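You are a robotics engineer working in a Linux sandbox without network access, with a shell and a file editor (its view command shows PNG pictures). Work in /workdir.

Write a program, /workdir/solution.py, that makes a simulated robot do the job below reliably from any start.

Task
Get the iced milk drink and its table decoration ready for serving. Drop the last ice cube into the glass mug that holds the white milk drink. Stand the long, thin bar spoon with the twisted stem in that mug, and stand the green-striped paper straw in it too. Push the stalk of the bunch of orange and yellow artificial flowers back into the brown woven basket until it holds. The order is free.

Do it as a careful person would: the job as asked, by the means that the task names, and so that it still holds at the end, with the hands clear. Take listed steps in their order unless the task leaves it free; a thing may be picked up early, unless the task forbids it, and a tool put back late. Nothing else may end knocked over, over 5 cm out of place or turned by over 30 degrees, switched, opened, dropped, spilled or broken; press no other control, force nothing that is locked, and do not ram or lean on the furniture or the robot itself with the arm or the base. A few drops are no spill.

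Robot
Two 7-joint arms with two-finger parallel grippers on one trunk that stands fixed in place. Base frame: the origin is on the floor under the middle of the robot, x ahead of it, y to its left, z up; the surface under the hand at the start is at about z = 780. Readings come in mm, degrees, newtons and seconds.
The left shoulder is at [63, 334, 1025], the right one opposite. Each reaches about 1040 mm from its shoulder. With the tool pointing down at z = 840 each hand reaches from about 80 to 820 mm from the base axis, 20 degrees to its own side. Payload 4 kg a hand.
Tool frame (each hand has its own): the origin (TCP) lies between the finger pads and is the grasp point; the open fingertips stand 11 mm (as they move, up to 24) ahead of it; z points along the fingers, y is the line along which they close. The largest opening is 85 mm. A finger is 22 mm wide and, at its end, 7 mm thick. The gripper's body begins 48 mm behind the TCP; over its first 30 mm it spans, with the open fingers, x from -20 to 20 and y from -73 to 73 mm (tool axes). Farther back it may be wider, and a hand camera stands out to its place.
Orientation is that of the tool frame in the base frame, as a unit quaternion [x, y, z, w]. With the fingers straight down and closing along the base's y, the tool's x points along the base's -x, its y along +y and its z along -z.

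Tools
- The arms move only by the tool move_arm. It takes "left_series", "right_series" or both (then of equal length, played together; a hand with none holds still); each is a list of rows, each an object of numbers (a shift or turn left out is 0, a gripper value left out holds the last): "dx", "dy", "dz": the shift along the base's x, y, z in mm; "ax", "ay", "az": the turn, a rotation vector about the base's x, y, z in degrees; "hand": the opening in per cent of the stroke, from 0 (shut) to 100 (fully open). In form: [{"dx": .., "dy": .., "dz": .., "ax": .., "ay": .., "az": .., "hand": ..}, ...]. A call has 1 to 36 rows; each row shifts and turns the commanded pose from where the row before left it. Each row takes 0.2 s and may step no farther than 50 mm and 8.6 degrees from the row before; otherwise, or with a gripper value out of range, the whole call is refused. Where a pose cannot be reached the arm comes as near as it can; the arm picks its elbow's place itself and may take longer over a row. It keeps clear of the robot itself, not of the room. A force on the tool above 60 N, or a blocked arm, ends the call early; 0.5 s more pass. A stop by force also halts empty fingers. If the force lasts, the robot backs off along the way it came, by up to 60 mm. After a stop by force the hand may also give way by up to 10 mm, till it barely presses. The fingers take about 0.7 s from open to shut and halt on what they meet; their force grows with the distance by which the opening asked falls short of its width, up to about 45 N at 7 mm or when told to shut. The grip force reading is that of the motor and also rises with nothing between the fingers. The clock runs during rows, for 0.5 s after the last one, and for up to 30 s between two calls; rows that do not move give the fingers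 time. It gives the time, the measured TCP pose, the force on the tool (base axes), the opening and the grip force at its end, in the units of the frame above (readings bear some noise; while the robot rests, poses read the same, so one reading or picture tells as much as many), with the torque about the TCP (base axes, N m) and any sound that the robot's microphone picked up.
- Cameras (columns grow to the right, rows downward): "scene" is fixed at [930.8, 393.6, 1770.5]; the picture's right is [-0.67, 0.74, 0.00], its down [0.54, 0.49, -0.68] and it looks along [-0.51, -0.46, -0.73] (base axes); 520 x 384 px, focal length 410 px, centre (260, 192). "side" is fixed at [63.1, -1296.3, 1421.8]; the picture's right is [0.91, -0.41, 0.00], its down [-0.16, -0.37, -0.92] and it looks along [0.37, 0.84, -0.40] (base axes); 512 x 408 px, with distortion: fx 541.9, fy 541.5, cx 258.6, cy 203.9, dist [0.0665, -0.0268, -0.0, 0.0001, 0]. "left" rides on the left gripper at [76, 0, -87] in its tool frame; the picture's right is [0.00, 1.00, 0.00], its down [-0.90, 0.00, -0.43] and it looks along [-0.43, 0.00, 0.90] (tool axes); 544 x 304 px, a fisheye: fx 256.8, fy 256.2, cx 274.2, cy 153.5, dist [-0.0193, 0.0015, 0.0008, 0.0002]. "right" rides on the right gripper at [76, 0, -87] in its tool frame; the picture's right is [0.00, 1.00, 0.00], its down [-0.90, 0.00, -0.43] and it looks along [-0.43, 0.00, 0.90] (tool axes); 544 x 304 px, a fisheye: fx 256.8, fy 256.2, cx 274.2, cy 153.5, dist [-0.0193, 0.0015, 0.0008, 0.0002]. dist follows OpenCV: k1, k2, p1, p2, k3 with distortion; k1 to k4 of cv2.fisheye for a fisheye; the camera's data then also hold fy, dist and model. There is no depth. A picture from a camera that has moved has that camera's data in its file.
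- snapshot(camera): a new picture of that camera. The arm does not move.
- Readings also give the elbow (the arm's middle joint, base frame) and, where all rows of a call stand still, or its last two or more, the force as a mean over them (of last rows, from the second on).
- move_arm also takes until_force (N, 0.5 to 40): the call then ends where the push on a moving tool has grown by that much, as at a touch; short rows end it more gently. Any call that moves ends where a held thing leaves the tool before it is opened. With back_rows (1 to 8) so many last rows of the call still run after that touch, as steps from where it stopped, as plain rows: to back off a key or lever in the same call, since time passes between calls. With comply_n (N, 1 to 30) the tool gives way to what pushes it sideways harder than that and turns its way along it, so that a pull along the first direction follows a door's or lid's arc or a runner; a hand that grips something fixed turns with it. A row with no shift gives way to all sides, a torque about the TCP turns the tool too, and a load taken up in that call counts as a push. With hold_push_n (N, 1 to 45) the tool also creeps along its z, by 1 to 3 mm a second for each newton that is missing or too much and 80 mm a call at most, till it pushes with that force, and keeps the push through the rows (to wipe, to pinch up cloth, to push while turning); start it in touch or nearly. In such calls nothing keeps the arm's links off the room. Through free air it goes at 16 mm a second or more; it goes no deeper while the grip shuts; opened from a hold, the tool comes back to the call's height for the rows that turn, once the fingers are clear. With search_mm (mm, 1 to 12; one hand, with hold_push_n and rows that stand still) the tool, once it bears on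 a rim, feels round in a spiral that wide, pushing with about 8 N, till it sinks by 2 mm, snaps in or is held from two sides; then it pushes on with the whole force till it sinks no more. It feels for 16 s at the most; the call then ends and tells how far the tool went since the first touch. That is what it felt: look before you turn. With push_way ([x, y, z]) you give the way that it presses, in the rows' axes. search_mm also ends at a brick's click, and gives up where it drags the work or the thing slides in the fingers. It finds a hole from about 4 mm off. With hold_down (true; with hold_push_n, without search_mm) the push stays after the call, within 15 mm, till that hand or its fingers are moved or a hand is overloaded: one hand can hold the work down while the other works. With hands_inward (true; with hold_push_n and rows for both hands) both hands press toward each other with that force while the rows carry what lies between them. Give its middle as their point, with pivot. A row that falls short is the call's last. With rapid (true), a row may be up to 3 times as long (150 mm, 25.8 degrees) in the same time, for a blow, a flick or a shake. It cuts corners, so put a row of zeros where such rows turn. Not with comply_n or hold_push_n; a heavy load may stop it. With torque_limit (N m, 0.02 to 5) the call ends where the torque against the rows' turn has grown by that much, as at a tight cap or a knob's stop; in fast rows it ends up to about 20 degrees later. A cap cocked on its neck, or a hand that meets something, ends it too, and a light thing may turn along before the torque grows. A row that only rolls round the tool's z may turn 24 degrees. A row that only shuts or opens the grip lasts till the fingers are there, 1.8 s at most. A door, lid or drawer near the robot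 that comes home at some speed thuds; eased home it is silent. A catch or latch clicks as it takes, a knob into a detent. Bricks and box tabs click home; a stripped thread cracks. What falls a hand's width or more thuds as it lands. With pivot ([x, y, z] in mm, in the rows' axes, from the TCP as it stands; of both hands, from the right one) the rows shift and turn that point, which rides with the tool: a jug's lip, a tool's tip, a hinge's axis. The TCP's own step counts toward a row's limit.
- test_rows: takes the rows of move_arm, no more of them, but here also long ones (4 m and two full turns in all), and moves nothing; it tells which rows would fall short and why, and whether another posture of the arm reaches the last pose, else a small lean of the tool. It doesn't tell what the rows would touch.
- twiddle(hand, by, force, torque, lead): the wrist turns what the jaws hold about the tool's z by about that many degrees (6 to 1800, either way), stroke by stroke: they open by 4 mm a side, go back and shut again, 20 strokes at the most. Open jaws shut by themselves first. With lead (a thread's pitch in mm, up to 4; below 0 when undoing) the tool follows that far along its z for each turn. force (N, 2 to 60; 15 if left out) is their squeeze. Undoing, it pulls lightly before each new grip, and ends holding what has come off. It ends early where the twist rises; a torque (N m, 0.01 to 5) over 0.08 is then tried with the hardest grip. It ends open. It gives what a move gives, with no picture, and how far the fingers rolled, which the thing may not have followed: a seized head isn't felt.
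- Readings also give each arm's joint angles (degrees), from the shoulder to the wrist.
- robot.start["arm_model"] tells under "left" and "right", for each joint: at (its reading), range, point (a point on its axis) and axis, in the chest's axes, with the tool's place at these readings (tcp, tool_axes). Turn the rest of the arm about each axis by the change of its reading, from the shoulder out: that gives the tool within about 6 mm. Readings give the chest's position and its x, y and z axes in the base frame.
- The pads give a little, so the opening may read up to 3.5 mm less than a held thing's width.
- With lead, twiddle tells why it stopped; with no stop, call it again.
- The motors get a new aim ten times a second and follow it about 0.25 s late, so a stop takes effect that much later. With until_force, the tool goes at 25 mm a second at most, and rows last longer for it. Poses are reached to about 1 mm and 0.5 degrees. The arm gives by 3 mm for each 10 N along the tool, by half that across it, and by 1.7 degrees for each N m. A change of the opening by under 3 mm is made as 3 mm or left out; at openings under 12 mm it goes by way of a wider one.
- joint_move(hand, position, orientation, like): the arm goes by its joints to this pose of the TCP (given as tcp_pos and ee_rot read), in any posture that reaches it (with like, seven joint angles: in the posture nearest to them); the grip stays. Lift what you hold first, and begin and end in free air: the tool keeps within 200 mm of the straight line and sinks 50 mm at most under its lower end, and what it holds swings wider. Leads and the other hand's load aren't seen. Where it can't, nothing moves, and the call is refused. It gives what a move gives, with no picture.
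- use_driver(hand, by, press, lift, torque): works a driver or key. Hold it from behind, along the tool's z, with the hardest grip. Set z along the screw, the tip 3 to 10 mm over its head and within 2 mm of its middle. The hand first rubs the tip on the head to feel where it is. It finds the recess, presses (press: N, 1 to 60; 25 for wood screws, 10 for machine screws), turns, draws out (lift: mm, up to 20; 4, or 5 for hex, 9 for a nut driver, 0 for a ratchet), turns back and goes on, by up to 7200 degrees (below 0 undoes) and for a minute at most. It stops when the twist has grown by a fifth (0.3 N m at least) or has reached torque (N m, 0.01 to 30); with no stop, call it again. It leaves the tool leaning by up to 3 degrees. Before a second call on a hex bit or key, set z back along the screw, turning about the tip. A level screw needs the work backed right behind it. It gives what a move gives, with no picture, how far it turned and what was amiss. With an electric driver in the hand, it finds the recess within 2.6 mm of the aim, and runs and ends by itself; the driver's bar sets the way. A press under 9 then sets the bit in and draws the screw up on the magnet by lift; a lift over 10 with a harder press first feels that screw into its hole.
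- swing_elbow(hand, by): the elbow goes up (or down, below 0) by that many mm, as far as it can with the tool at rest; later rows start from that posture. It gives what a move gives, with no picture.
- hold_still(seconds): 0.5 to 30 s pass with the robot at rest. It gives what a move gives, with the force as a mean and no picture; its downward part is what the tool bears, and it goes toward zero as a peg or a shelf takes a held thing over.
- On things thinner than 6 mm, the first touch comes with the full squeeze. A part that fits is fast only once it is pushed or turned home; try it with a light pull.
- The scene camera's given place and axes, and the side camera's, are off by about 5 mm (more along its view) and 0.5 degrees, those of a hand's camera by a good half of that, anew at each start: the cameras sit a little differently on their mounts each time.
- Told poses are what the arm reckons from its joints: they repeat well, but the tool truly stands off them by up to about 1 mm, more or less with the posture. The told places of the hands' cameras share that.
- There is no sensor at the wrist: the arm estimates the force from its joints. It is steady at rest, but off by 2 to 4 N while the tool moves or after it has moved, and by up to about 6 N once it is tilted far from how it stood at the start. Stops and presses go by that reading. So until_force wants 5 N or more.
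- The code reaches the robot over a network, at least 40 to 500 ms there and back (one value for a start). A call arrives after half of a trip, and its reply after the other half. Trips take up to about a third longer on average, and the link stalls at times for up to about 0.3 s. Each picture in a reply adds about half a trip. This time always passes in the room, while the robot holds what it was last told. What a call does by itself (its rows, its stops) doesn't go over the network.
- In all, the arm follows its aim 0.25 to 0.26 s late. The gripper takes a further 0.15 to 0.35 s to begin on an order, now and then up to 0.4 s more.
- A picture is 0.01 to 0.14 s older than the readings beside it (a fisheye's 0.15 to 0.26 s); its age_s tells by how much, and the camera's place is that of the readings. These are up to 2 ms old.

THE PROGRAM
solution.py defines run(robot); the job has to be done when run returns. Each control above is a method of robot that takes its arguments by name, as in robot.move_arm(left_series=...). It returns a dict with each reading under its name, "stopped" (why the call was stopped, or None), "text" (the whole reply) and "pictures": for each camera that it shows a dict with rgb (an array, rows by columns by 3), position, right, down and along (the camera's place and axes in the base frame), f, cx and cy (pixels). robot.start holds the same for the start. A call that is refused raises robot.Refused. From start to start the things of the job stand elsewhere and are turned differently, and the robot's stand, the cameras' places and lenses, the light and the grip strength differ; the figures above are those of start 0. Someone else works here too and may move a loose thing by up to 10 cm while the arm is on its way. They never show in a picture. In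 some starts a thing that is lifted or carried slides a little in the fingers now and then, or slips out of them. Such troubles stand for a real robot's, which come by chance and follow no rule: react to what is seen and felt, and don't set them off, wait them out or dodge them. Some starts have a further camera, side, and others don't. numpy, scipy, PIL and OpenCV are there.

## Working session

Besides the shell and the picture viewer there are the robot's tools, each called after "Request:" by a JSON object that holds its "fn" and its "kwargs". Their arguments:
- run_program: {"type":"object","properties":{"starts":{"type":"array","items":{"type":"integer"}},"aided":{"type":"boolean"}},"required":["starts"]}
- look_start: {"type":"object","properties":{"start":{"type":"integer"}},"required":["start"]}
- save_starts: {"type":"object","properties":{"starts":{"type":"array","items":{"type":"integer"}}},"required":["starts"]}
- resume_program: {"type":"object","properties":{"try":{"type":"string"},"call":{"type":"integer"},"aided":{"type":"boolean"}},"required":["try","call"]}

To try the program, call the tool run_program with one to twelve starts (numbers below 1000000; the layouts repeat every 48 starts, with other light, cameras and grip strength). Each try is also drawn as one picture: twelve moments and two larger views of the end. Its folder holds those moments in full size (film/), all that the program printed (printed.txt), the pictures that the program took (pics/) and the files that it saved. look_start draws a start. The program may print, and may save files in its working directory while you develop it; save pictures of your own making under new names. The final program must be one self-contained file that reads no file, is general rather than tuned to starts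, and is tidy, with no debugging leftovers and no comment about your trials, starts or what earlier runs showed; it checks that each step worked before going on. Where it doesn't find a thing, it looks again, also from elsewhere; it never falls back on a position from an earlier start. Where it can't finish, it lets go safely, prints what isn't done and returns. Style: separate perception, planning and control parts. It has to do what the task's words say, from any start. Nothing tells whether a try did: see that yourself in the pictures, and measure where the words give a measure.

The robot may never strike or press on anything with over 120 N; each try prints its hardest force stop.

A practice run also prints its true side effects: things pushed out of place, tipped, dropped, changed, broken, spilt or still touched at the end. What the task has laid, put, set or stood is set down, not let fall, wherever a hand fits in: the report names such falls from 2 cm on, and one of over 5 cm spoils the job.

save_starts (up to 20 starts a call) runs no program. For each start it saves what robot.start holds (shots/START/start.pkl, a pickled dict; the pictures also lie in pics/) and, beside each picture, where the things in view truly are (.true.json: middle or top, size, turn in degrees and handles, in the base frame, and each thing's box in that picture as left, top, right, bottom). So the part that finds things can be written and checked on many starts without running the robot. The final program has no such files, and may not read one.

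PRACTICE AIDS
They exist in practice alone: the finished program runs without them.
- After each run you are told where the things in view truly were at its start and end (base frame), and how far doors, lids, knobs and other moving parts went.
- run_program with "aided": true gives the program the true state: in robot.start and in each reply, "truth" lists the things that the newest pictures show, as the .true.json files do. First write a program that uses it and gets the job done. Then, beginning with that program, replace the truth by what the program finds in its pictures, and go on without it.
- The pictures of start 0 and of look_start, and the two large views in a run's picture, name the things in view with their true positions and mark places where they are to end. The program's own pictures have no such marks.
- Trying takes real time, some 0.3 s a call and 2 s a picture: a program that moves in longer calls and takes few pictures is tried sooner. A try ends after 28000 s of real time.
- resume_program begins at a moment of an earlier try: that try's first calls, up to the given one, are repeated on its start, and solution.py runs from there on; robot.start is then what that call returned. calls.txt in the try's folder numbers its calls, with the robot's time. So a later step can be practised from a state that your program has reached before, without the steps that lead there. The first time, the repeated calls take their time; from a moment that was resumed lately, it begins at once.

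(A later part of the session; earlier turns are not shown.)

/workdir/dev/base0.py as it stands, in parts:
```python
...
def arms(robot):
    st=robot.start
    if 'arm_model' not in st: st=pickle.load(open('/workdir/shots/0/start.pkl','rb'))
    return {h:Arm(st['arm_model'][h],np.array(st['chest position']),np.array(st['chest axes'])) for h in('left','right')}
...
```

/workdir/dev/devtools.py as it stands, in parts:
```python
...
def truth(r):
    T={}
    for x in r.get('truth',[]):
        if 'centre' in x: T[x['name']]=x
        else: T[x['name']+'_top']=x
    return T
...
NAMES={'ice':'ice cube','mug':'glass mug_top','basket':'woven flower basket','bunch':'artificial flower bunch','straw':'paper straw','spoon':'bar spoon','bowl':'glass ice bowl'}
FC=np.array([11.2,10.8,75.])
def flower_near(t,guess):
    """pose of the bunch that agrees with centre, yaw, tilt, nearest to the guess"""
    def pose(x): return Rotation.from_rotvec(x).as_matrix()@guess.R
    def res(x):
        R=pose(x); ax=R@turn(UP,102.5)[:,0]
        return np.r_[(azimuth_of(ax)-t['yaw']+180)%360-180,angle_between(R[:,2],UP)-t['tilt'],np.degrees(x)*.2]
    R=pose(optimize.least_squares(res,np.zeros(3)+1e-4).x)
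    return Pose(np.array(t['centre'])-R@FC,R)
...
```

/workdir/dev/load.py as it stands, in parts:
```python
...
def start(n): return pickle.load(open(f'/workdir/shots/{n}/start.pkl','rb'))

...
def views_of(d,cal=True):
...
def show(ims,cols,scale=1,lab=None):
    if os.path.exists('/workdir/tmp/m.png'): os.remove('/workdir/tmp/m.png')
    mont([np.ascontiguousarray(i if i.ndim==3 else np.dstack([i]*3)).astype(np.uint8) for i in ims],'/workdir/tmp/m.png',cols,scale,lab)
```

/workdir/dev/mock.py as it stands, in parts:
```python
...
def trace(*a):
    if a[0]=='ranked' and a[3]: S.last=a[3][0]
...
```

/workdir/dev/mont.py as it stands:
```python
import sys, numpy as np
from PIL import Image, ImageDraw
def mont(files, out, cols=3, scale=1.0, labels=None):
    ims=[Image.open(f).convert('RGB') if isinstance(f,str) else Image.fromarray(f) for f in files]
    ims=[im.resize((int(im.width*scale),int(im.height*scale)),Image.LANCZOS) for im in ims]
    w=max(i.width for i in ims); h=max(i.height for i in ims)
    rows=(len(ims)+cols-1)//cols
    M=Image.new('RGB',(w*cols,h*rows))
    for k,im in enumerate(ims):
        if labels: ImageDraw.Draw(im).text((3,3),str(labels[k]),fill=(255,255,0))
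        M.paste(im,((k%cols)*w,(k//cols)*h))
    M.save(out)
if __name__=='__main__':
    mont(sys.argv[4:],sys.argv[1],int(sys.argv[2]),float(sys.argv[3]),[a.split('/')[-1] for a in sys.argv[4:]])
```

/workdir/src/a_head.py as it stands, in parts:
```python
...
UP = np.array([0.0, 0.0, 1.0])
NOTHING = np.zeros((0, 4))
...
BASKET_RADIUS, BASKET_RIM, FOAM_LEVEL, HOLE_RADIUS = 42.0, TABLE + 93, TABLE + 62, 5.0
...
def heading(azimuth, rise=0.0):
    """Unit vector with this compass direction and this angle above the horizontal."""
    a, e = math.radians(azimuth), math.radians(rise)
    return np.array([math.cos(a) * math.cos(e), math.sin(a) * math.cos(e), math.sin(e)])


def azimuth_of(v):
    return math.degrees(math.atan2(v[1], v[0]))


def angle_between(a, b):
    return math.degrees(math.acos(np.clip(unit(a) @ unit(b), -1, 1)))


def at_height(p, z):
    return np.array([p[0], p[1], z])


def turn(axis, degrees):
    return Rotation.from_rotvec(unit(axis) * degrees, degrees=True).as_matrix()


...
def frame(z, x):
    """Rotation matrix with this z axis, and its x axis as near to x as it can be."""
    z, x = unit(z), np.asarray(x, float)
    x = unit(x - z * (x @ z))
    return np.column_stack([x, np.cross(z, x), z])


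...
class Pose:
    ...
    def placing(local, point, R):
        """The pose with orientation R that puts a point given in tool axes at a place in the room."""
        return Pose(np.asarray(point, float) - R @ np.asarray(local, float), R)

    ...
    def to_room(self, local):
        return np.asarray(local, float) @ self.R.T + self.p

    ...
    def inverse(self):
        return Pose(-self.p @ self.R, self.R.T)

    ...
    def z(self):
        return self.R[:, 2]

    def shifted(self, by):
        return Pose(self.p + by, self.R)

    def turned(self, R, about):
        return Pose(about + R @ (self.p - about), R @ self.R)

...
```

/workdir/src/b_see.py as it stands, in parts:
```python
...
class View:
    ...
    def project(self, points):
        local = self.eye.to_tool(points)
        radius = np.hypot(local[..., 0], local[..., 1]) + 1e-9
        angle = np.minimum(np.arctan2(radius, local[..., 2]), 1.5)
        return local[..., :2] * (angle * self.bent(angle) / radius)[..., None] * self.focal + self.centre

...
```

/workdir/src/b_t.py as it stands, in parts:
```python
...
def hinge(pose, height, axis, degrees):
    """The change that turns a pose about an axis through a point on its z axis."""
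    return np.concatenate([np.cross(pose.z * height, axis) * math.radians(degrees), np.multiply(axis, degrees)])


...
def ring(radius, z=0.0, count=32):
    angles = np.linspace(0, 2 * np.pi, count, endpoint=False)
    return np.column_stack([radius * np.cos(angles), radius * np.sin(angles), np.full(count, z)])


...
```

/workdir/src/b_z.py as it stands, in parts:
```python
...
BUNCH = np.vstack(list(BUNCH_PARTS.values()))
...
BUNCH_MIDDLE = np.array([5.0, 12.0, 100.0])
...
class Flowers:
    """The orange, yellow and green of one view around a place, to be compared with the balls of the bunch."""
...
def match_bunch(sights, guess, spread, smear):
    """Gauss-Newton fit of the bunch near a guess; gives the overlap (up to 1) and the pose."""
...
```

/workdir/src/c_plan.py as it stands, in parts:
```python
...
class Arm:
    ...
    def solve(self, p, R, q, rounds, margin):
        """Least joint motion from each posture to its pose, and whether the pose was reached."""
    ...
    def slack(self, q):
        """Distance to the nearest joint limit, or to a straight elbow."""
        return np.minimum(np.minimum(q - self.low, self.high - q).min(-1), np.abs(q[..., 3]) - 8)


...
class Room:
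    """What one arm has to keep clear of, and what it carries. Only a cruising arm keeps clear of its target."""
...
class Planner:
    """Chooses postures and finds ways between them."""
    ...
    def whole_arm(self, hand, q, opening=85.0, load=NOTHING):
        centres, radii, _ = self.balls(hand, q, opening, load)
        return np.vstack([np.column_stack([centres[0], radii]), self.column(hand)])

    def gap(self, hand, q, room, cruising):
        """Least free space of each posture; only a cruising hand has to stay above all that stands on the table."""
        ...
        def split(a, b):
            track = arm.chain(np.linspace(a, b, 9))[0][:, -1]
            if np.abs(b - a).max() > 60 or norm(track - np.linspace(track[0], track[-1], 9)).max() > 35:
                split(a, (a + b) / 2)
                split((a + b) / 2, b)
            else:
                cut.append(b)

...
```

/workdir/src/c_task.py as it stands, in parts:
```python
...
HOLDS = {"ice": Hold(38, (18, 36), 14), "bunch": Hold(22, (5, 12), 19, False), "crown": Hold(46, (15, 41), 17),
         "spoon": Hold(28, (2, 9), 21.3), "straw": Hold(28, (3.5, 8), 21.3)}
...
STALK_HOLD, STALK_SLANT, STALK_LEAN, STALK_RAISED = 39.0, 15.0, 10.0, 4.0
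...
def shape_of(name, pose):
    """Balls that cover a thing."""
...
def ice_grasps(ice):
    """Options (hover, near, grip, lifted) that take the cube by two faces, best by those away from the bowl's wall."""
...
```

```bash
cd /workdir; cat > dev/replan.py <<'E'
exec(open('/workdir/dev/load.py').read())
def state(d,k):
    L=pickle.load(open(d+'/log.pkl','rb')); places={}
    for e in L[:k+1]:
        for n,_,f in e.get('found',[]):
            if f: places[n]=Pose(*f)
    st=start(int(d.split('start')[1])%48); return places,st,L[k]['reading']
E
python - <<'E'
exec(open('/workdir/dev/replan.py').read())
places,st,rd=state('runs/051_start105',7)
pl=Planner(st)
for n,p in places.items(): print(n,p.p,azimuth_of(p.R[:,0]))
print(pl.arms['right'].shoulder, [l for l in open('runs/051_start105/trace.txt') if 'hop' in l][:1])
shapes={n:shape_of(n,p) for n,p in places.items()}
tg=shapes.pop('ice')
room=Room(pl.whole_arm('left',np.array(rd['left_joint angles'])),np.vstack(list(shapes.values())),tg,NOTHING,38)
opts=ice_grasps(places['ice'])
arm=pl.arms['right']
for i,(c,poses) in enumerate(opts):
    out=[]
    for P in poses:
        seeds=pl.random.uniform(arm.low+15,arm.high-15,(100,7))
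        q,ok=arm.solve(np.tile(P.p,(100,1)),np.tile(P.R,(100,1,1)),seeds,30,4)
        out.append((ok.sum(), round(arm.slack(q[ok]).max()) if ok.any() else None, round(pl.gap('right',q[ok],room,P is poses[0]).max()) if ok.any() else None))
    print(i,c,round(azimuth_of(poses[2].z)),out)
E
```

```text
mug [448.645  67.695 912.   ] -48.000000000000036
basket [ 938.356 -120.739  842.   ] 0.0
ice [ 870.057 -274.2    796.   ] 139.06623176433735
bunch [503.568 352.516 783.285] 120.6845977277109
spoon [ 419.082 -437.773  783.   ] 0.0
straw [612.672  11.213 783.   ] 0.0
[  64.733 -332.513 1024.8  ] ['[2.9] hop left p [412.5, 308.3, 1151.8] q [24, 5, 21, 82, 0, 93, 133] F [0.9, -1.3, 0.4] w 85.1 0.2\n']
0 0 139 [(np.int64(0), None, None), (np.int64(0), None, None), (np.int64(0), None, None), (np.int64(0), None, None)]
1 0 139 [(np.int64(0), None, None), (np.int64(0), None, None), (np.int64(0), None, None), (np.int64(0), None, None)]
2 12 139 [(np.int64(0), None, None), (np.int64(0), None, None), (np.int64(0), None, None), (np.int64(0), None, None)]
3 12 139 [(np.int64(0), None, None), (np.int64(0), None, None), (np.int64(0), None, None), (np.int64(0), None, None)]
4 24 139 [(np.int64(0), None, None), (np.int64(0), None, None), (np.int64(0), None, None), (np.int64(0), None, None)]
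5 24 139 [(np.int64(0), None, None), (np.int64(0), None, None), (np.int64(0), None, None), (np.int64(0), None, None)]
6 34 139 [(np.int64(0), None, None), (np.int64(0), None, None), (np.int64(0), None, None), (np.int64(0), None, None)]
7 34 139 [(np.int64(0), None, None), (np.int64(0), None, None), (np.int64(0), None, None), (np.int64(0), None, None)]
8 150 -131 [(np.int64(0), None, None), (np.int64(0), None, None), (np.int64(0), None, None), (np.int64(0), None, None)]
9 150 -131 [(np.int64(0), None, None), (np.int64(0), None, None), (np.int64(0), None, None), (np.int64(0), None, None)]
10 162 -131 [(np.int64(0), None, None), (np.int64(0), None, None), (np.int64(0), None, None), (np.int64(0), None, None)]
11 162 -131 [(np.int64(0), None, None), (np.int64(0), None, None), (np.int64(0), None, None), (np.int64(0), None, None)]
12 174 -131 [(np.int64(0), None, None), (np.int64(0), None, None), (np.int64(0), None, None), (np.int64(0), None, None)]
13 174 -131 [(np.int64(0), None, None), (np.int64(0), None, None), (np.int64(0), None, None), (np.int64(0), None, None)]
14 184 -131 [(np.int64(0), None, None), (np.int64(0), None, None), (np.int64(0), None, None), (np.int64(0), None, None)]
15 184 -131 [(np.int64(0), None, None), (np.int64(0), None, None), (np.int64(0), None, None), (np.int64(0), None, None)]
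16 0 -41 [(np.int64(0), None, None), (np.int64(0), None, None), (np.int64(0), None, None), (np.int64(0), None, None)]
17 0 -41 [(np.int64(0), None, None), (np.int64(0), None, None), (np.int64(0), None, None), (np.int64(0), None, None)]
18 12 -41 [(np.int64(0), None, None), (np.int64(0), None, None), (np.int64(0), None, None), (np.int64(0), None, None)]
19 12 -41 [(np.int64(0), None, None), (np.int64(0), None, None), (np.int64(0), None, None), (np.int64(0), None, None)]
20 24 -41 [(np.int64(0), None, None), (np.int64(58), 17, 32), (np.int64(60), 10, 20), (np.int64(0), None, None)]
21 24 -41 [(np.int64(0), None, None), (np.int64(51), 16, 32), (np.int64(51), 10, 20), (np.int64(0), None, None)]
22 34 -41 [(np.int64(58), 21, 37), (np.int64(65), 37, 31), (np.int64(60), 31, 19), (np.int64(0), None, None)]
23 34 -41 [(np.int64(61), 21, 37), (np.int64(59), 37, 31), (np.int64(58), 31, 19), (np.int64(0), None, None)]
24 150 49 [(np.int64(0), None, None), (np.int64(0), None, None), (np.int64(0), None, None), (np.int64(0), None, None)]
25 150 49 [(np.int64(0), None, None), (np.int64(0), None, None), (np.int64(0), None, None), (np.int64(0), None, None)]
26 162 49 [(np.int64(0), None, None), (np.int64(0), None, None), (np.int64(0), None, None), (np.int64(0), None, None)]
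27 162 49 [(np.int64(0), None, None), (np.int64(0), None, None), (np.int64(0), None, None), (np.int64(0), None, None)]
28 174 49 [(np.int64(0), None, None), (np.int64(51), 16, 60), (np.int64(50), 9, 48), (np.int64(0), None, None)]
29 174 49 [(np.int64(0), None, None), (np.int64(48), 16, 60), (np.int64(43), 9, 51), (np.int64(0), None, None)]
30 184 49 [(np.int64(57), 20, 37), (np.int64(57), 37, 65), (np.int64(54), 31, 51), (np.int64(0), None, None)]
31 184 49 [(np.int64(56), 20, 37), (np.int64(58), 37, 65), (np.int64(55), 31, 51), (np.int64(0), None, None)]
```

```bash
cd /workdir; grep -iE "left the|leaves|slip|thud|no longer" runs/04[6-9]*/trace.txt runs/05*/trace.txt | sed -E 's/ q \[[^]]*\]//; s/runs\///; s/\/trace.txt//' | cut -c1-260
```

```text
046_start13:[126.2] rows right 15 p [834.2, -356.2, 924.4] F [1.1, 1.9, -1.4] w 0.0 41.2 stopped in row 10 (right hand): the held thing left the tool; the commanded pose is now the measured one
047_start100:[233.3] rows right 1 p [854.9, -134.1, 990.5] F [-0.8, 2.7, 0.3] w 19.6 18.9 stopped in row 1 (right hand): the held thing left the tool; the commanded pose is now the measured one
047_start102:[162.0] rows left 17 p [477.2, 337.8, 877.0] F [2.1, 0.6, -1.6] w 0.0 35.3 stopped in row 5 (left hand): the held thing left the tool; the commanded pose is now the measured one
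047_start106:[235.1] rows left 1 p [791.0, -152.2, 880.6] F [-0.9, 0.1, 0.5] w 30.4 0.1 stopped in row 1 (right hand): the held thing left the tool; the commanded pose is now the measured one
047_start110:[278.3] rows right 1 p [871.3, -172.5, 988.5] F [1.4, -0.3, 3.1] w 19.7 36.4 stopped in row 1 (right hand): the held thing left the tool; the commanded pose is now the measured one
049_start100:[257.3] rows right 8 p [848.1, -134.8, 996.7] F [0.5, 0.2, -2.6] w 0.0 27.7 stopped in row 4 (right hand): the held thing left the tool; the commanded pose is now the measured one
049_start102:[606.2] rows left 3 p [864.3, -94.8, 879.5] F [2.0, -1.4, -1.1] w 0.0 34.5 stopped in row 3 (left hand): the held thing left the tool; the commanded pose is now the measured one
049_start102:    TROUBLE the left hand was stopped in row 3 (left hand): the held thing left the tool; the commanded pose is now the measured one
049_start103:[627.5] rows right 1 p [576.1, -227.2, 1006.4] F [0.9, -0.7, 3.1] w 0.0 33.4 stopped in row 1 (right hand): the held thing left the tool; the commanded pose is now the measured one
049_start103:[809.3] rows right 1 p [585.3, -208.8, 975.8] F [-0.9, -0.2, 1.4] w 0.0 33.7 heard: snap stopped in row 1 (right hand): the held thing left the tool; the commanded pose is now the measured one
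050_start100:[415.0] rows right 1 p [854.5, -151.7, 990.6] F [1.9, 1.1, -1.5] w 19.9 37.9 stopped in row 1 (right hand): the held thing left the tool; the commanded pose is now the measured one
050_start101:[272.9] rows right 1 p [590.3, -248.2, 995.2] F [-1.4, -1.7, 0.4] w 19.6 37.6 stopped in row 1 (right hand): the held thing left the tool; the commanded pose is now the measured one
050_start102:[356.9] rows right 17 p [358.5, -388.0, 882.0] F [-0.5, 0.2, -1.2] w 0.0 35.0 stopped in row 7 (right hand): the held thing left the tool; the commanded pose is now the measured one
050_start102:    TROUBLE the spoon has slipped out of the right hand
050_start143:[526.9] rows left 1 p [690.3, 534.0, 1047.8] F [-0.4, 1.0, 1.8] w 85.1 0.0 heard: thud stopped in row 1 (right hand): the held thing left the tool; the commanded pose is now the measured one
051_start104:[150.9] hop right p [434.0, -34.7, 1028.3] F [-1.0, 1.6, 0.3] w 0.0 37.2 heard: thud stopped (right hand): the held thing left the tool; the commanded pose is now the measured one
051_start104:    TROUBLE the right hand was stopped (right hand): the held thing left the tool; the commanded pose is now the measured one
051_start104:[244.6] rows left 17 p [434.3, 288.9, 884.0] F [1.4, 0.4, -2.7] w 0.0 38.2 stopped in row 6 (left hand): the held thing left the tool; the commanded pose is now the measured one
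051_start104:    TROUBLE the bunch has slipped out of the left hand
051_start105:[161.2] rows left 17 p [530.7, 338.5, 881.5] F [-0.2, 0.7, -0.3] w 0.0 30.6 stopped in row 6 (left hand): the held thing left the tool; the commanded pose is now the measured one
051_start105:    TROUBLE the bunch has slipped out of the left hand
051_start105:[310.8] rows right 1 p [914.4, -142.0, 994.6] F [-2.3, -3.0, 1.3] w 0.0 28.9 stopped in row 1 (right hand): the held thing left the tool; the commanded pose is now the measured one
051_start105:[631.6] hop left p [518.0, 447.0, 1138.3] F [-1.0, 1.7, 0.9] w 0.0 31.7 heard: thud stopped (left hand): the held thing left the tool; the commanded pose is now the measured one
051_start105:    TROUBLE the left hand was stopped (left hand): the held thing left the tool; the commanded pose is now the measured one
051_start105:[1018.8] rows right 17 p [444.6, -228.4, 1004.7] F [-0.4, -0.7, -0.2] w 0.0 32.0 heard: thud stopped in row 17 (right hand): the held thing left the tool; the commanded pose is now the measured one
051_start105:    TROUBLE the spoon has slipped out of the right hand
051_start106:[311.5] rows left 13 {'until_force': 12} p [526.2, 249.6, 876.5] F [-0.7, -0.5, 1.1] w 0.0 34.4 stopped in row 1 (left hand): the held thing left the tool; the commanded pose is now the measured one
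```

```bash
cd /workdir; python - <<'E'
exec(open('/workdir/dev/load.py').read())
L=pickle.load(open('runs/051_start105/log.pkl','rb'))
ims=[];lab=[]
for k,e in enumerate(L):
    if e['hand']=='left' and e['tag'] in('at bunch','shut bunch','up bunch','held bunch','put back','hover hole'):
        t=e['truth'].get(NAMES['bunch']); tool=Pose(*e['tool'])
        g=[f for x in L[:k+1] for f in x.get('found',[]) if f[0]=='bunch' and f[2]]
        G=Pose(*g[-1][2])
        if e['tag']=='at bunch': held=tool.inverse()*G; print('   planned tip',held.p.round(1),'z',held.z.round(2),'around',round(azimuth_of(-(G.inverse()*tool).z)),'up in bunch',round(azimuth_of(G.R[2])),'toolz',tool.z.round(2))
        if t:
            b=tool.inverse()*flower_near(t,tool*held)
            print(k,e['tag'],'w',e['opening'],t['centre'],t['yaw'],t['tilt'],'tip',b.p.round(1),'z',b.z.round(2),'rot',np.round(Rotation.from_matrix(b.R@held.R.T).as_rotvec(degrees=True)))
        if k>60 and e['tag'] in('at bunch','shut bunch','held bunch'): ims.append(e['picture']['rgb']); lab.append(f"{k} {e['tag']}")
show(ims[-9:],3,1.0,lab[-9:])
E
grep -E "followed|TROUBLE" runs/051_start105/trace.txt | cut -c1-100 | tail -18
```

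```text
   planned tip [-31.9   0.1  30. ] z [ 0.95 -0.03 -0.3 ] around -45 up in bunch 0 toolz [-0.4  -0.57 -0.72]
10 at bunch w 22.1 [528.0, 304.0, 836.0] -138.0 55 tip [-39.1  -2.4  27.8] z [ 0.98  0.01 -0.22] rot [-3. -5.  3.]
11 shut bunch w 8.9 [527.0, 304.0, 836.0] -138.0 55 tip [-39.6  -1.7  28.4] z [ 0.98  0.01 -0.22] rot [-3. -5.  3.]
12 up bunch w 0.0 [521.0, 305.0, 825.0] -137.0 55 tip [-132.7 -111.6  182.5] z [ 0.97  0.   -0.23] rot [-2. -4.  2.]
   planned tip [-36.5   1.5  27.4] z [ 0.97 -0.02 -0.24] around -45 up in bunch -49 toolz [ 0.02 -0.34 -0.94]
17 at bunch w 22.1 [521.0, 305.0, 825.0] -137.0 55 tip [-37.6   1.   29.9] z [ 0.96 -0.04 -0.27] rot [ 3.  2. -2.]
18 shut bunch w 8.9 [519.0, 306.0, 824.0] -136.0 55 tip [-38.7   3.4  30.4] z [ 0.96 -0.05 -0.27] rot [ 4.  2. -2.]
19 up bunch w 8.9 [519.0, 306.0, 1025.0] -136.0 55 tip [-38.1   2.9  30. ] z [ 0.96 -0.05 -0.27] rot [ 4.  2. -2.]
20 held bunch w 8.9 [519.0, 306.0, 1025.0] -136.0 55 tip [-38.1   2.9  30. ] z [ 0.96 -0.05 -0.27] rot [ 4.  2. -2.]
21 hover hole w 8.9 [924.0, -129.0, 1038.0] -66.0 10 tip [-40.2   2.8  30. ] z [ 0.97 -0.03 -0.26] rot [ 8.  1. -2.]
23 hover hole w 8.9 [921.0, -128.0, 1039.0] -66.0 10 tip [-39.8   3.   30. ] z [ 0.96 -0.03 -0.26] rot [ 8.  1. -2.]
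36 put back w 8.9 [520.0, 305.0, 825.0] -128.0 55 tip [-38.4   4.4  30.6] z [ 0.96 -0.06 -0.27] rot [ 9.  1. -4.]
   planned tip [-37.6   2.3  28.7] z [ 0.98 -0.03 -0.22] around -53 up in bunch -47 toolz [-0.12 -0.31 -0.94]
41 at bunch w 22.1 [523.0, 306.0, 825.0] -133.0 55 tip [-38.2   3.5  31.3] z [ 0.96 -0.05 -0.28] rot [ 5.  3. -3.]
42 shut bunch w 8.9 [523.0, 306.0, 825.0] -133.0 55 tip [-38.2   3.5  31.2] z [ 0.96 -0.05 -0.28] rot [ 5.  3. -3.]
43 up bunch w 8.9 [522.0, 305.0, 1022.0] -134.0 59 tip [-39.1   5.   29.9] z [ 0.97 -0.07 -0.22] rot [ 6. -1. -4.]
44 held bunch w 8.9 [522.0, 305.0, 1022.0] -134.0 59 tip [-39.2   5.   30. ] z [ 0.97 -0.07 -0.22] rot [ 6. -1. -4.]
45 hover hole w 8.9 [926.0, -132.0, 1038.0] -59.0 14 tip [-40.1   3.8  28.6] z [ 0.98 -0.04 -0.2 ] rot [ 8. -2. -2.]
47 hover hole w 8.9 [925.0, -130.0, 1037.0] -59.0 14 tip [-40.9   3.7  28.4] z [ 0.98 -0.04 -0.19] rot [ 8. -2. -2.]
60 put back w 8.9 [521.0, 305.0, 825.0] -133.0 56 tip [-38.2   4.6  31.6] z [ 0.97 -0.06 -0.26] rot [ 6.  2. -3.]
   planned tip [-36.8   2.5  28. ] z [ 0.98 -0.03 -0.22] around -52 up in bunch -47 toolz [-0.12 -0.31 -0.94]
65 at bunch w 21.4 [522.0, 306.0, 825.0] -133.0 55 tip [-36.9   2.8  30.2] z [ 0.96 -0.05 -0.28] rot [ 6.  3. -3.]
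66 shut bunch w 8.9 [521.0, 306.0, 825.0] -133.0 55 tip [-36.7   3.8  30.3] z [ 0.96 -0.05 -0.28] rot [ 6.  3. -3.]
67 up bunch w 8.9 [520.0, 306.0, 1025.0] -133.0 55 tip [-37.1   4.2  30.5] z [ 0.96 -0.06 -0.28] rot [ 6.  3. -3.]
68 held bunch w 8.9 [520.0, 306.0, 1025.0] -133.0 55 tip [-37.1   4.2  30.5] z [ 0.96 -0.06 -0.28] rot [ 6.  3. -3.]
69 hover hole w 8.9 [924.0, -129.0, 1038.0] -59.0 12 tip [-40.4   3.4  28.2] z [ 0.97 -0.04 -0.23] rot [ 8.  0. -2.]
   planned tip [-28.7   1.   33.6] z [ 0.93  0.01 -0.35] around 51 up in bunch 69 toolz [ 0.05  0.34 -0.94]
74 at bunch w 22.1 [475.0, 475.0, 831.0] 15.0 63 tip [-35.3   2.8  32.5] z [ 0.96 -0.03 -0.26] rot [ 0. -6. -2.]
75 shut bunch w 8.9 [475.0, 476.0, 831.0] 17.0 63 tip [-34.4   4.2  33.1] z [ 0.96 -0.04 -0.27] rot [ 1. -5. -4.]
76 up bunch w 8.9 [474.0, 476.0, 1030.0] 15.0 64 tip [-34.6   2.4  32.3] z [ 0.97 -0.02 -0.25] rot [-0. -7. -2.]
77 held bunch w 8.9 [474.0, 476.0, 1030.0] 15.0 64 tip [-34.6   2.4  32.3] z [ 0.97 -0.02 -0.25] rot [-0. -7. -2.]
78 hover hole w 8.9 [925.0, -106.0, 1044.0] -174.0 12 tip [-35.9  -2.2  32.3] z [ 0.97  0.05 -0.23] rot [-2. -7.  2.]
81 hover hole w 8.9 [927.0, -111.0, 1044.0] -176.0 18 tip [-36.7  -7.4  29.2] z [ 0.98  0.1  -0.15] rot [ -3. -12.   6.]
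82 put back w 8.9 [473.0, 476.0, 831.0] 5.0 62 tip [-35.1  -1.3  33.5] z [ 0.97  0.02 -0.25] rot [-5. -6.  2.]
   planned tip [-29.2   0.5  30.5] z [ 0.94  0.02 -0.34] around 50 up in bunch 68 toolz [ 0.07  0.35 -0.93]
87 at bunch w 22.4 [482.0, 483.0, 831.0] 12.0 63 tip [-40.9   5.3  27. ] z [ 0.97 -0.04 -0.24] rot [ 1. -6. -3.]
88 shut bunch w 8.9 [480.0, 482.0, 831.0] 11.0 63 tip [-40.7   2.6  26.4] z [ 0.97 -0.03 -0.24] rot [ 0. -6. -3.]
89 up bunch w 8.9 [480.0, 482.0, 1032.0] 12.0 63 tip [-40.7   3.8  26.6] z [ 0.97 -0.04 -0.24] rot [ 1. -6. -3.]
90 held bunch w 8.9 [480.0, 482.0, 1032.0] 12.0 63 tip [-40.7   3.8  26.6] z [ 0.97 -0.04 -0.24] rot [ 1. -6. -3.]
91 hover hole w 8.2 [921.0, -106.0, 1042.0] -175.0 17 tip [-42.   -5.8  23.1] z [ 0.98  0.08 -0.16] rot [ -4. -11.   5.]
92 put back w 8.9 [478.0, 483.0, 834.0] 5.0 65 tip [-40.8  -0.3  22.5] z [ 0.98  0.01 -0.18] rot [-4. -9.  1.]
   planned tip [-28.5   1.3  31.6] z [ 0.94  0.01 -0.34] around 50 up in bunch 69 toolz [ 0.12  0.35 -0.93]
97 at bunch w 21.4 [479.0, 483.0, 831.0] 2.0 63 tip [-41.4   5.2  26.7] z [ 0.97 -0.04 -0.24] rot [ 0. -6. -3.]
98 shut bunch w 8.9 [478.0, 483.0, 831.0] 2.0 63 tip [-40.9   4.2  26.7] z [ 0.97 -0.04 -0.24] rot [ 0. -6. -3.]
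99 up bunch w 8.9 [478.0, 483.0, 1032.0] 2.0 63 tip [-41.    4.5  26.1] z [ 0.97 -0.04 -0.24] rot [ 0. -6. -3.]
100 held bunch w 8.9 [478.0, 483.0, 1032.0] 2.0 63 tip [-41.    4.4  26.2] z [ 0.97 -0.04 -0.24] rot [ 0. -6. -3.]
101 hover hole w 8.9 [919.0, -106.0, 1041.0] -168.0 14 tip [-42.3  -1.6  24.7] z [ 0.98  0.02 -0.19] rot [ 2. -9.  0.]
104 hover hole w 8.2 [924.0, -108.0, 1042.0] -175.0 23 tip [-41.9  -7.9  20.3] z [ 0.99  0.11 -0.06] rot [ -3. -16.   7.]
105 put back w 8.9 [476.0, 486.0, 833.0] -7.0 64 tip [-40.7   0.7  24.9] z [ 0.98  0.   -0.19] rot [-5. -9.  1.]
    followed 0.4866666666666667
    followed 0.4866666666666667
    TROUBLE the fingers stand at 38 mm and do not hold the bunch
    followed 0.8866666666666667
    followed 0.7733333333333333
    TROUBLE the left hand was stopped (left hand): the held thing left the tool; the commanded pose 
    followed 0.8133333333333334
    followed 0.44
    followed 0.16666666666666666
    TROUBLE the bunch has turned between the fingers
    followed 0.88
    followed 0.16666666666666666
    TROUBLE the bunch has turned between the fingers
    followed 0.9
    followed 0.7666666666666667
    followed 0.12
    TROUBLE the bunch has turned between the fingers
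    TROUBLE the spoon has slipped out of the right hand
```

View /workdir/tmp/m.png

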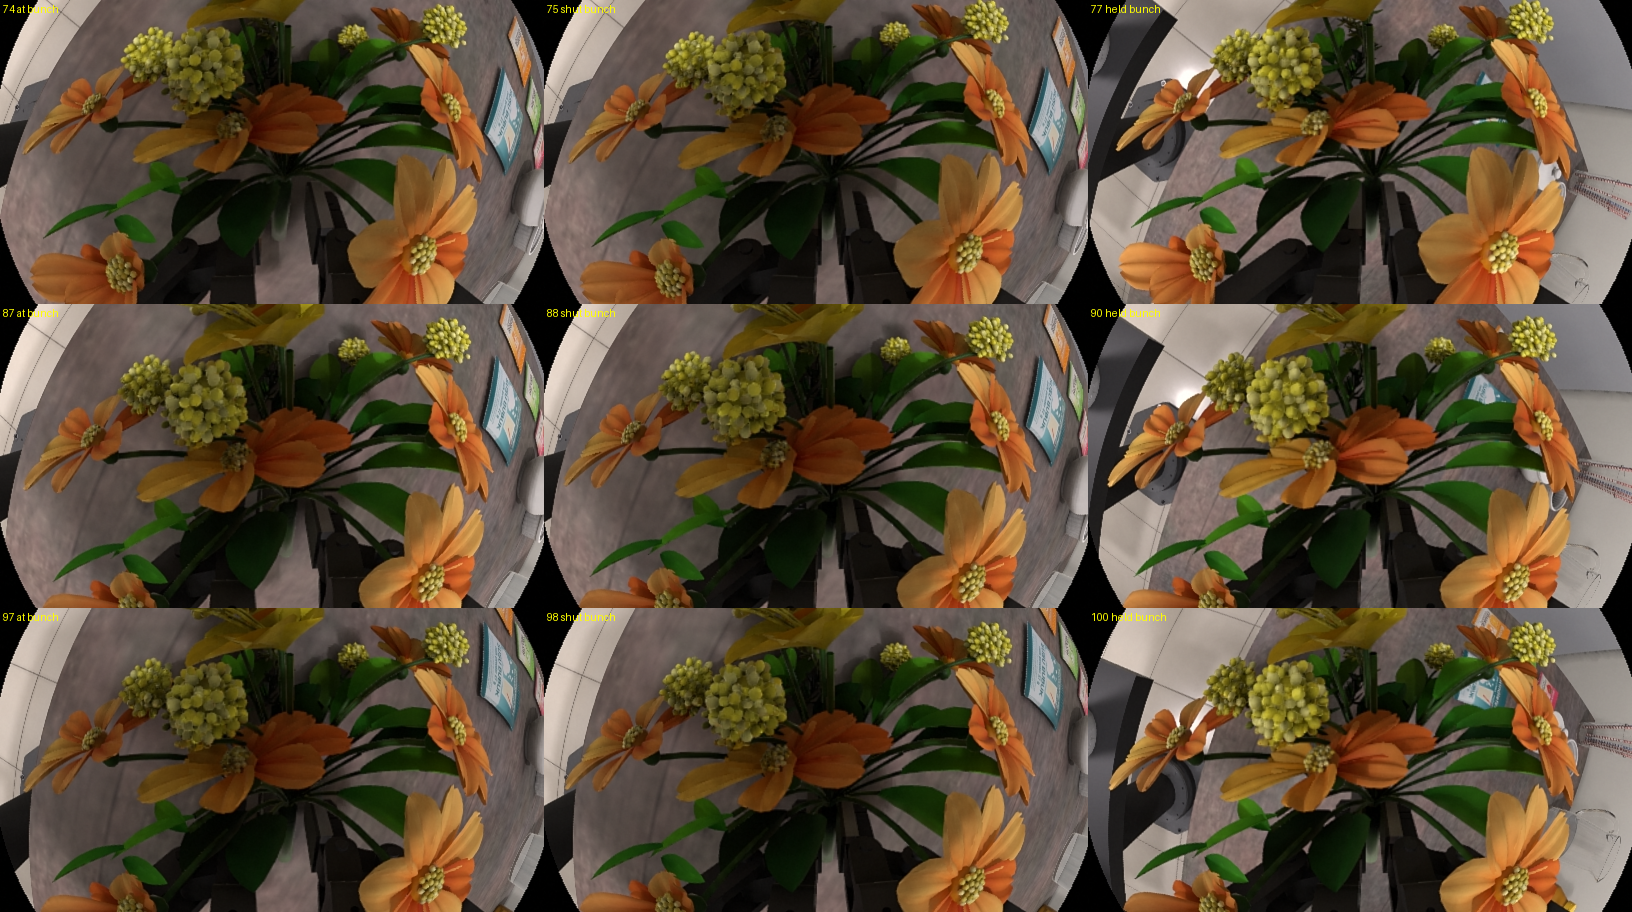

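```bash
cd /workdir; cat > dev/evheld.py <<'E'
exec(open('/workdir/dev/load.py').read())
TAGS=('shut bunch','held bunch','hover hole','slit 15','entered','handover','put back')
def nominal(around):
    out=heading(around); R=frame(-turn(np.cross(out,UP),STALK_SLANT)@out,UP)
    return Pose.placing([0,0,HOLDS['bunch'].depth],UP*STALK_HOLD,R).inverse()
def vary(h,x):
    piv=h.to_room([0,0,STALK_HOLD])
    return h.turned(turn(h.z,x[1]),piv).turned(turn([0,1,0],x[0]),piv).shifted(np.array([x[2],0,x[3]]))
def true_x(t,tool,h):
    def res(x):
        b=tool*vary(h,x)
        return np.r_[(b.to_room(FC)-t['centre'])/1.0,((azimuth_of(b.R@turn(UP,102.5)[:,0])-t['yaw']+180)%360-180)/.5,(angle_between(b.z,UP)-t['tilt'])/.5,x/[30,30,10,6]]
    r=optimize.least_squares(res,np.zeros(4)); return r.x,np.abs(r.fun[:5]).max()
def cases(globs):
    for g in globs:
      for d in sorted(glob.glob('/workdir/runs/'+g)):
        if not os.path.exists(d+'/log.pkl'): continue
        V=views_of(d); L=pickle.load(open(d+'/log.pkl','rb')); seq=None
        for k,v in enumerate(V):
            if v.hand!='left' or v.tag not in TAGS: continue
            if v.tag=='shut bunch':
                g=[f for x in L[:k] if x['tag']=='hover bunch' for f in x.get('found',[]) if f[0]=='bunch' and f[2]]
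                if seq: yield seq
                seq=dict(d=d[14:],h=nominal(azimuth_of(-(Pose(*g[-1][2]).inverse()*v.tool).z)),views=[])
            if seq and v.opening>5: seq['views'].append(v)
        if seq: yield seq
E
python - <<'E'
exec(open('/workdir/dev/evheld.py').read())
def fit(v,h):
    pose=v.tool*h; y=v.tool.R[:,1]
    for pitch,smear in ((6,9),(3,0)):
        spread=np.array([hinge(pose,STALK_HOLD,y,6),hinge(pose,STALK_HOLD,pose.z,6),[*(pose.z*3),0,0,0],[*(np.cross(y,pose.z)*2),0,0,0]])
        s,pose=match_bunch([Flowers(v,pose.to_room(BUNCH_MIDDLE),pitch)],pose,spread,smear)
    b=v.tool.inverse()*pose
    x=optimize.least_squares(lambda x:(vary(h,x).to_room(BUNCH[:,:3])-b.to_room(BUNCH[:,:3])).ravel(),np.zeros(4)).x
    return s,x
for c in cases(['051_start105','051_start104','051_start106','050_start102']):
    print(c['d'],round(azimuth_of(-c['h'].inverse().z)))
    for v in c['views']:
        t=v.truth.get(NAMES['bunch'])
        if v.tag in('entered','handover','put back'): continue
        s,x=fit(v,c['h']); tx,e=true_x(t,v.tool,c['h']) if t else (np.zeros(4),-1)
        print('  ',v.k,v.tag[:6],'true',tx.round(0),'(%.1f)'%e,'fit %.2f'%s,x.round(0),'err',(x-tx).round(0))
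E
```

```text
051_start105 -40
   11 shut b true [-2.  0. -2.  2.] (0.7) fit 0.88 [ 0. -0. -0.  2.] err [ 2. -1.  1.  0.]
051_start105 -50
   18 shut b true [ 1.  0. -1.  1.] (0.0) fit 0.87 [ 3.  1.  1. -1.] err [ 2.  1.  2. -2.]
   20 held b true [ 1.  0. -0.  0.] (0.5) fit 0.85 [ 3.  2.  2. -1.] err [ 2.  2.  2. -1.]
   21 hover  true [-0.  4. -2.  1.] (0.4) fit 0.84 [ 1.  5.  1. -3.] err [ 1.  1.  3. -3.]
   23 hover  true [-0.  4. -2.  1.] (0.5) fit 0.85 [ 1.  5.  1. -3.] err [ 1.  1.  2. -3.]
   24 slit 1 true [-0.  4. -2.  0.] (0.4) fit 0.85 [ 1.  5.  1. -3.] err [ 1.  1.  2. -3.]
051_start105 -60
   42 shut b true [ 1. -0. -0.  1.] (0.5) fit 0.85 [ 1.  1.  0. -1.] err [ 0.  2.  1. -2.]
   44 held b true [-3.  1. -0.  2.] (0.1) fit 0.83 [-3.  3.  1.  1.] err [ 0.  2.  1. -1.]
   45 hover  true [-4.  1. -1.  1.] (0.6) fit 0.84 [-3.  3.  1. -1.] err [ 1.  1.  3. -2.]
   47 hover  true [-4.  1. -2.  1.] (0.5) fit 0.84 [-3.  3.  1. -1.] err [ 1.  1.  3. -2.]
   48 slit 1 true [-4.  1. -2.  1.] (1.1) fit 0.84 [-3.  3.  1. -1.] err [ 1.  2.  3. -2.]
051_start105 -60
   66 shut b true [ 1. -0.  1. -0.] (0.3) fit 0.85 [ 0.  1.  1. -3.] err [-0.  1. -0. -3.]
   68 held b true [ 1. -0.  1.  0.] (0.0) fit 0.84 [ 1.  1.  1. -3.] err [-0.  2.  0. -3.]
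   69 hover  true [-2.  1. -2.  0.] (0.5) fit 0.85 [-1.  3.  1. -2.] err [ 1.  1.  3. -2.]
051_start105 50
   75 shut b true [-0.  3.  3.  3.] (0.5) fit 0.77 [1. 3. 7. 2.] err [ 1.  0.  4. -2.]
   77 held b true [-2. -0.  3.  3.] (0.3) fit 0.78 [-1.  0.  7.  1.] err [ 1.  1.  4. -2.]
   78 hover  true [-2. -4.  2.  4.] (1.0) fit 0.78 [-1. -4.  5.  0.] err [ 1.  1.  3. -4.]
   81 hover  true [-8. -7.  1.  3.] (0.5) fit 0.78 [-6. -8.  4.  0.] err [ 2. -1.  3. -3.]
051_start105 50
   88 shut b true [-2.  2. -3. -2.] (0.2) fit 0.76 [ 1.  3.  2. -2.] err [ 2.  2.  5. -0.]
   90 held b true [-2.  3. -3. -2.] (0.6) fit 0.78 [-0.  3.  1. -3.] err [ 1.  1.  5. -1.]
   91 hover  true [-7. -6. -4. -3.] (0.5) fit 0.76 [-5. -7. -1. -5.] err [ 2. -0.  3. -2.]
051_start105 50
   98 shut b true [-2.  2. -3. -2.] (0.6) fit 0.76 [ 1.  3.  2. -2.] err [3. 1. 5. 0.]
   100 held b true [-2.  2. -4. -2.] (0.8) fit 0.78 [ 0.  3.  2. -2.] err [3. 0. 5. 1.]
   101 hover  true [-4.  1. -4. -2.] (0.1) fit 0.78 [-2.  1. -1. -4.] err [ 2. -0.  4. -2.]
   104 hover  true [-13.  -7.  -4.  -2.] (0.7) fit 0.75 [-9. -9. -0. -3.] err [ 3. -2.  3. -1.]
051_start104 -50
   22 shut b true [-2. -2. -1.  1.] (0.5) fit 0.86 [ 1. -1.  2.  3.] err [3. 1. 3. 2.]
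051_start104 -70
   29 shut b true [ 1.  0. -0. -1.] (0.7) fit 0.85 [ 1.  1.  2. -0.] err [0. 1. 2. 1.]
   31 held b true [ 1.  0. -0. -1.] (0.9) fit 0.84 [1. 1. 2. 0.] err [0. 1. 2. 1.]
   32 hover  true [ 0.  0.  1. -1.] (0.2) fit 0.83 [1. 1. 2. 1.] err [1. 1. 1. 2.]
   33 slit 1 true [-0. -3. -0. -1.] (0.7) fit 0.81 [ 1. -1.  2.  1.] err [1. 1. 2. 1.]
051_start106 -40
   20 shut b true [-1. -0. -2. -2.] (1.7) fit 0.89 [ 2. -3.  1.  1.] err [ 3. -2.  2.  3.]
   22 held b true [-1. -0. -2. -2.] (0.7) fit 0.89 [ 2. -3.  1.  1.] err [ 3. -2.  3.  3.]
   23 hover  true [-3. -6. -1. -0.] (1.2) fit 0.87 [-0. -6.  1.  1.] err [3. 0. 3. 1.]
   24 slit 1 true [-3. -7. -0.  1.] (1.2) fit 0.88 [-1. -6.  1.  0.] err [ 2.  1.  2. -1.]
050_start102 -40
   20 shut b true [-1. -1. -1.  0.] (0.0) fit 0.87 [ 1. -1.  0.  2.] err [ 2. -0.  2.  2.]
   22 held b true [-1. -1. -2.  0.] (0.1) fit 0.86 [ 1. -1.  1.  3.] err [2. 0. 2. 3.]
   23 hover  true [-1. -1. -2.  1.] (0.1) fit 0.85 [ 3. -1.  1.  4.] err [3. 1. 3. 3.]
   24 slit 1 true [-1. -1. -2.  0.] (0.7) fit 0.86 [ 1. -1.  0.  3.] err [2. 0. 2. 3.]
```

```bash
cd /workdir; grep -A3 -E "view .* (hover hole|slit 15)" runs/05[012]*/trace.txt | grep -E "view .* (hover hole|slit 15)|FOUND basket" | sed -E 's/runs\///; s/\/trace.txt//; s/_start/_/' | awk '/view/{t=$1" "$3" "$5; next}{$1="";print t,$0}' | cut -c1-110; python - <<'E'
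exec(open('/workdir/dev/load.py').read())
V=views_of('runs/051_start105'); ims=[];lab=[]
for k in (21,23,24,45,69,78,91,101):
    v=V[k]; im=((v.rgb/255.)**.6*255).astype(np.uint8); im=cv2.resize(im,None,fx=3,fy=3,interpolation=cv2.INTER_CUBIC)
    t=next(x.truth[NAMES['basket']] for x in V[k::-1] if NAMES['basket'] in x.truth); c=at_height(t['centre'],FOAM_LEVEL)
    for p in v.project(np.vstack([c+ring(7,0,8),c+ring(42,31,24)])): cv2.circle(im,tuple(int(x) for x in p*3+1),1,(255,0,255),-1)
    ims.append(im[440:912,610:1030]); lab.append(f'{k} {v.tag}')
show(ims,4,1,lab)
E
```

```text
050_100: 23 hover  FOUND basket [ 865. -130. 842.] err [-1.6 -0.8] scores 0.70
050_100: 24 slit  FOUND basket [ 864. -130. 842.] err [-2.6 -1.1] scores 0.70
050_100: 45 hover  FOUND basket [ 865. -133. 842.] err [-1.5 -0.1] scores 0.69
050_100: 46 slit  FOUND basket [ 864. -134. 842.] err [-2. -0.6] scores 0.70
050_101: 23 hover  FOUND basket [ 597. -242. 842.] err [ 0.3 -1.1] scores 0.72
050_101: 24 slit  FOUND basket [ 597. -242. 842.] err [-0.1 -0.6] scores 0.68
050_102: 23 hover  FOUND basket [ 865. -103. 842.] err [-0.5 -0.6] scores 0.69
050_102: 24 slit  FOUND basket [ 864. -103. 842.] err [-1.3 -1.3] scores 0.68
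050_103: 25 hover  FOUND basket [ 582. -221. 842.] err [-0.3 -0.4] scores 0.70
050_103: 26 slit  FOUND basket [ 582. -222. 842.] err [-0.4 -1.2] scores 0.69
050_110: 23 hover  FOUND basket [ 884. -166. 842.] err [-1.2 -0.8] scores 0.70
050_110: 24 slit  FOUND basket [ 883. -166. 842.] err [-2.4 -0.7] scores 0.71
050_143: 23 hover  FOUND basket [ 521. -141. 842.] err [-1.6 0.7] scores 0.71
050_143: 24 slit  FOUND basket [ 521. -141. 842.] err [-1.5 0.7] scores 0.71
051_100: 23 hover  FOUND basket [ 865. -130. 842.] err [-1.6 -0.6] scores 0.71
051_100: 24 slit  FOUND basket [ 865. -130. 842.] err [-2.3 -1.1] scores 0.70
051_102: 23 hover  FOUND basket [ 865. -103. 842.] err [-0.2 -0.8] scores 0.67
051_102: 24 slit  FOUND basket [ 865. -103. 842.] err [-0.1 -0.7] scores 0.68
051_104: 32 hover  FOUND basket [ 655. -208. 842.] err [-1.5 -0.4] scores 0.71
051_104: 33 slit  FOUND basket [ 655. -209. 842.] err [-2.1 -0.5] scores 0.70
051_105: 21 hover  NOTFOUND basket None true [ 939. -119. 826.] scores 0.59
051_105: 23 hover  NOTFOUND basket None true [ 939. -119. 826.] scores 0.56
051_105: 24 slit  NOTFOUND basket None true [ 939. -119. 826.] scores 0.60
051_105: 45 hover  NOTFOUND basket None true [ 939. -117. 826.] scores 0.55
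051_105: 47 hover  NOTFOUND basket None true [ 939. -117. 826.] scores 0.53
051_105: 48 slit  NOTFOUND basket None true [ 939. -117. 826.] scores 0.55
051_105: 69 hover  NOTFOUND basket None true [ 938. -122. 826.] scores 0.60
051_105: 78 hover  NOTFOUND basket None true [ 938. -122. 826.] scores 0.58
051_105: 101 hover  NOTFOUND basket None true [ 938. -122. 826.] scores 0.58
051_106: 23 hover  FOUND basket [ 795. -163. 842.] err [-3.1 -0.3] scores 0.70
051_106: 24 slit  FOUND basket [ 794. -163. 842.] err [-3.7 -0.2] scores 0.67
051_107: 23 hover  FOUND basket [ 842. -125. 842.] err [ 0.5 -0. ] scores 0.69
051_107: 24 slit  FOUND basket [ 842. -125. 842.] err [-0.2 -0. ] scores 0.70
051_107: 45 hover  FOUND basket [ 841. -125. 842.] err [ 0.5 -0.1] scores 0.72
051_107: 46 slit  FOUND basket [ 840. -125. 842.] err [0. 0.2] scores 0.72
051_107: 67 hover  FOUND basket [ 841. -126. 842.] err [0.5 0.2] scores 0.70
051_107: 68 slit  FOUND basket [ 841. -126. 842.] err [0.1 0.1] scores 0.72
051_107: 87 hover  FOUND basket [ 844. -127. 842.] err [-0.4 -0.1] scores 0.71
051_107: 88 slit  FOUND basket [ 843. -127. 842.] err [-0.8 -0. ] scores 0.71
051_107: 109 hover  FOUND basket [ 843. -126. 842.] err [0.5 0.6] scores 0.70
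051_107: 110 slit  FOUND basket [ 843. -126. 842.] err [0.1 1. ] scores 0.72
051_107: 131 hover  FOUND basket [ 845. -126. 842.] err [0.8 0.8] scores 0.70
051_107: 132 slit  FOUND basket [ 845. -126. 842.] err [0.9 1. ] scores 0.71
051_107: 153 hover  FOUND basket [ 846. -126. 842.] err [0.2 0.2] scores 0.71
051_107: 154 slit  FOUND basket [ 846. -126. 842.] err [0.2 0.4] scores 0.71
051_108: 25 hover  FOUND basket [ 695. -192. 842.] err [-0.3 0.7] scores 0.73
051_108: 26 slit  FOUND basket [ 694. -193. 842.] err [-1. 0.5] scores 0.71
051_143: 25 hover  FOUND basket [ 522. -141. 842.] err [-1.4 1.4] scores 0.72
051_143: 26 slit  FOUND basket [ 521. -140. 842.] err [-2. 2.2] scores 0.70
052_106: 23 hover  FOUND basket [ 795. -164. 842.] err [-3.4 -0.7] scores 0.71
052_106: 24 slit  FOUND basket [ 795. -163. 842.] err [-3.2 -0.4] scores 0.68
052_107: 23 hover  FOUND basket [ 842. -125. 842.] err [-0.1 0.1] scores 0.70
052_107: 24 slit  FOUND basket [ 841. -125. 842.] err [-0.9 0.1] scores 0.70
```

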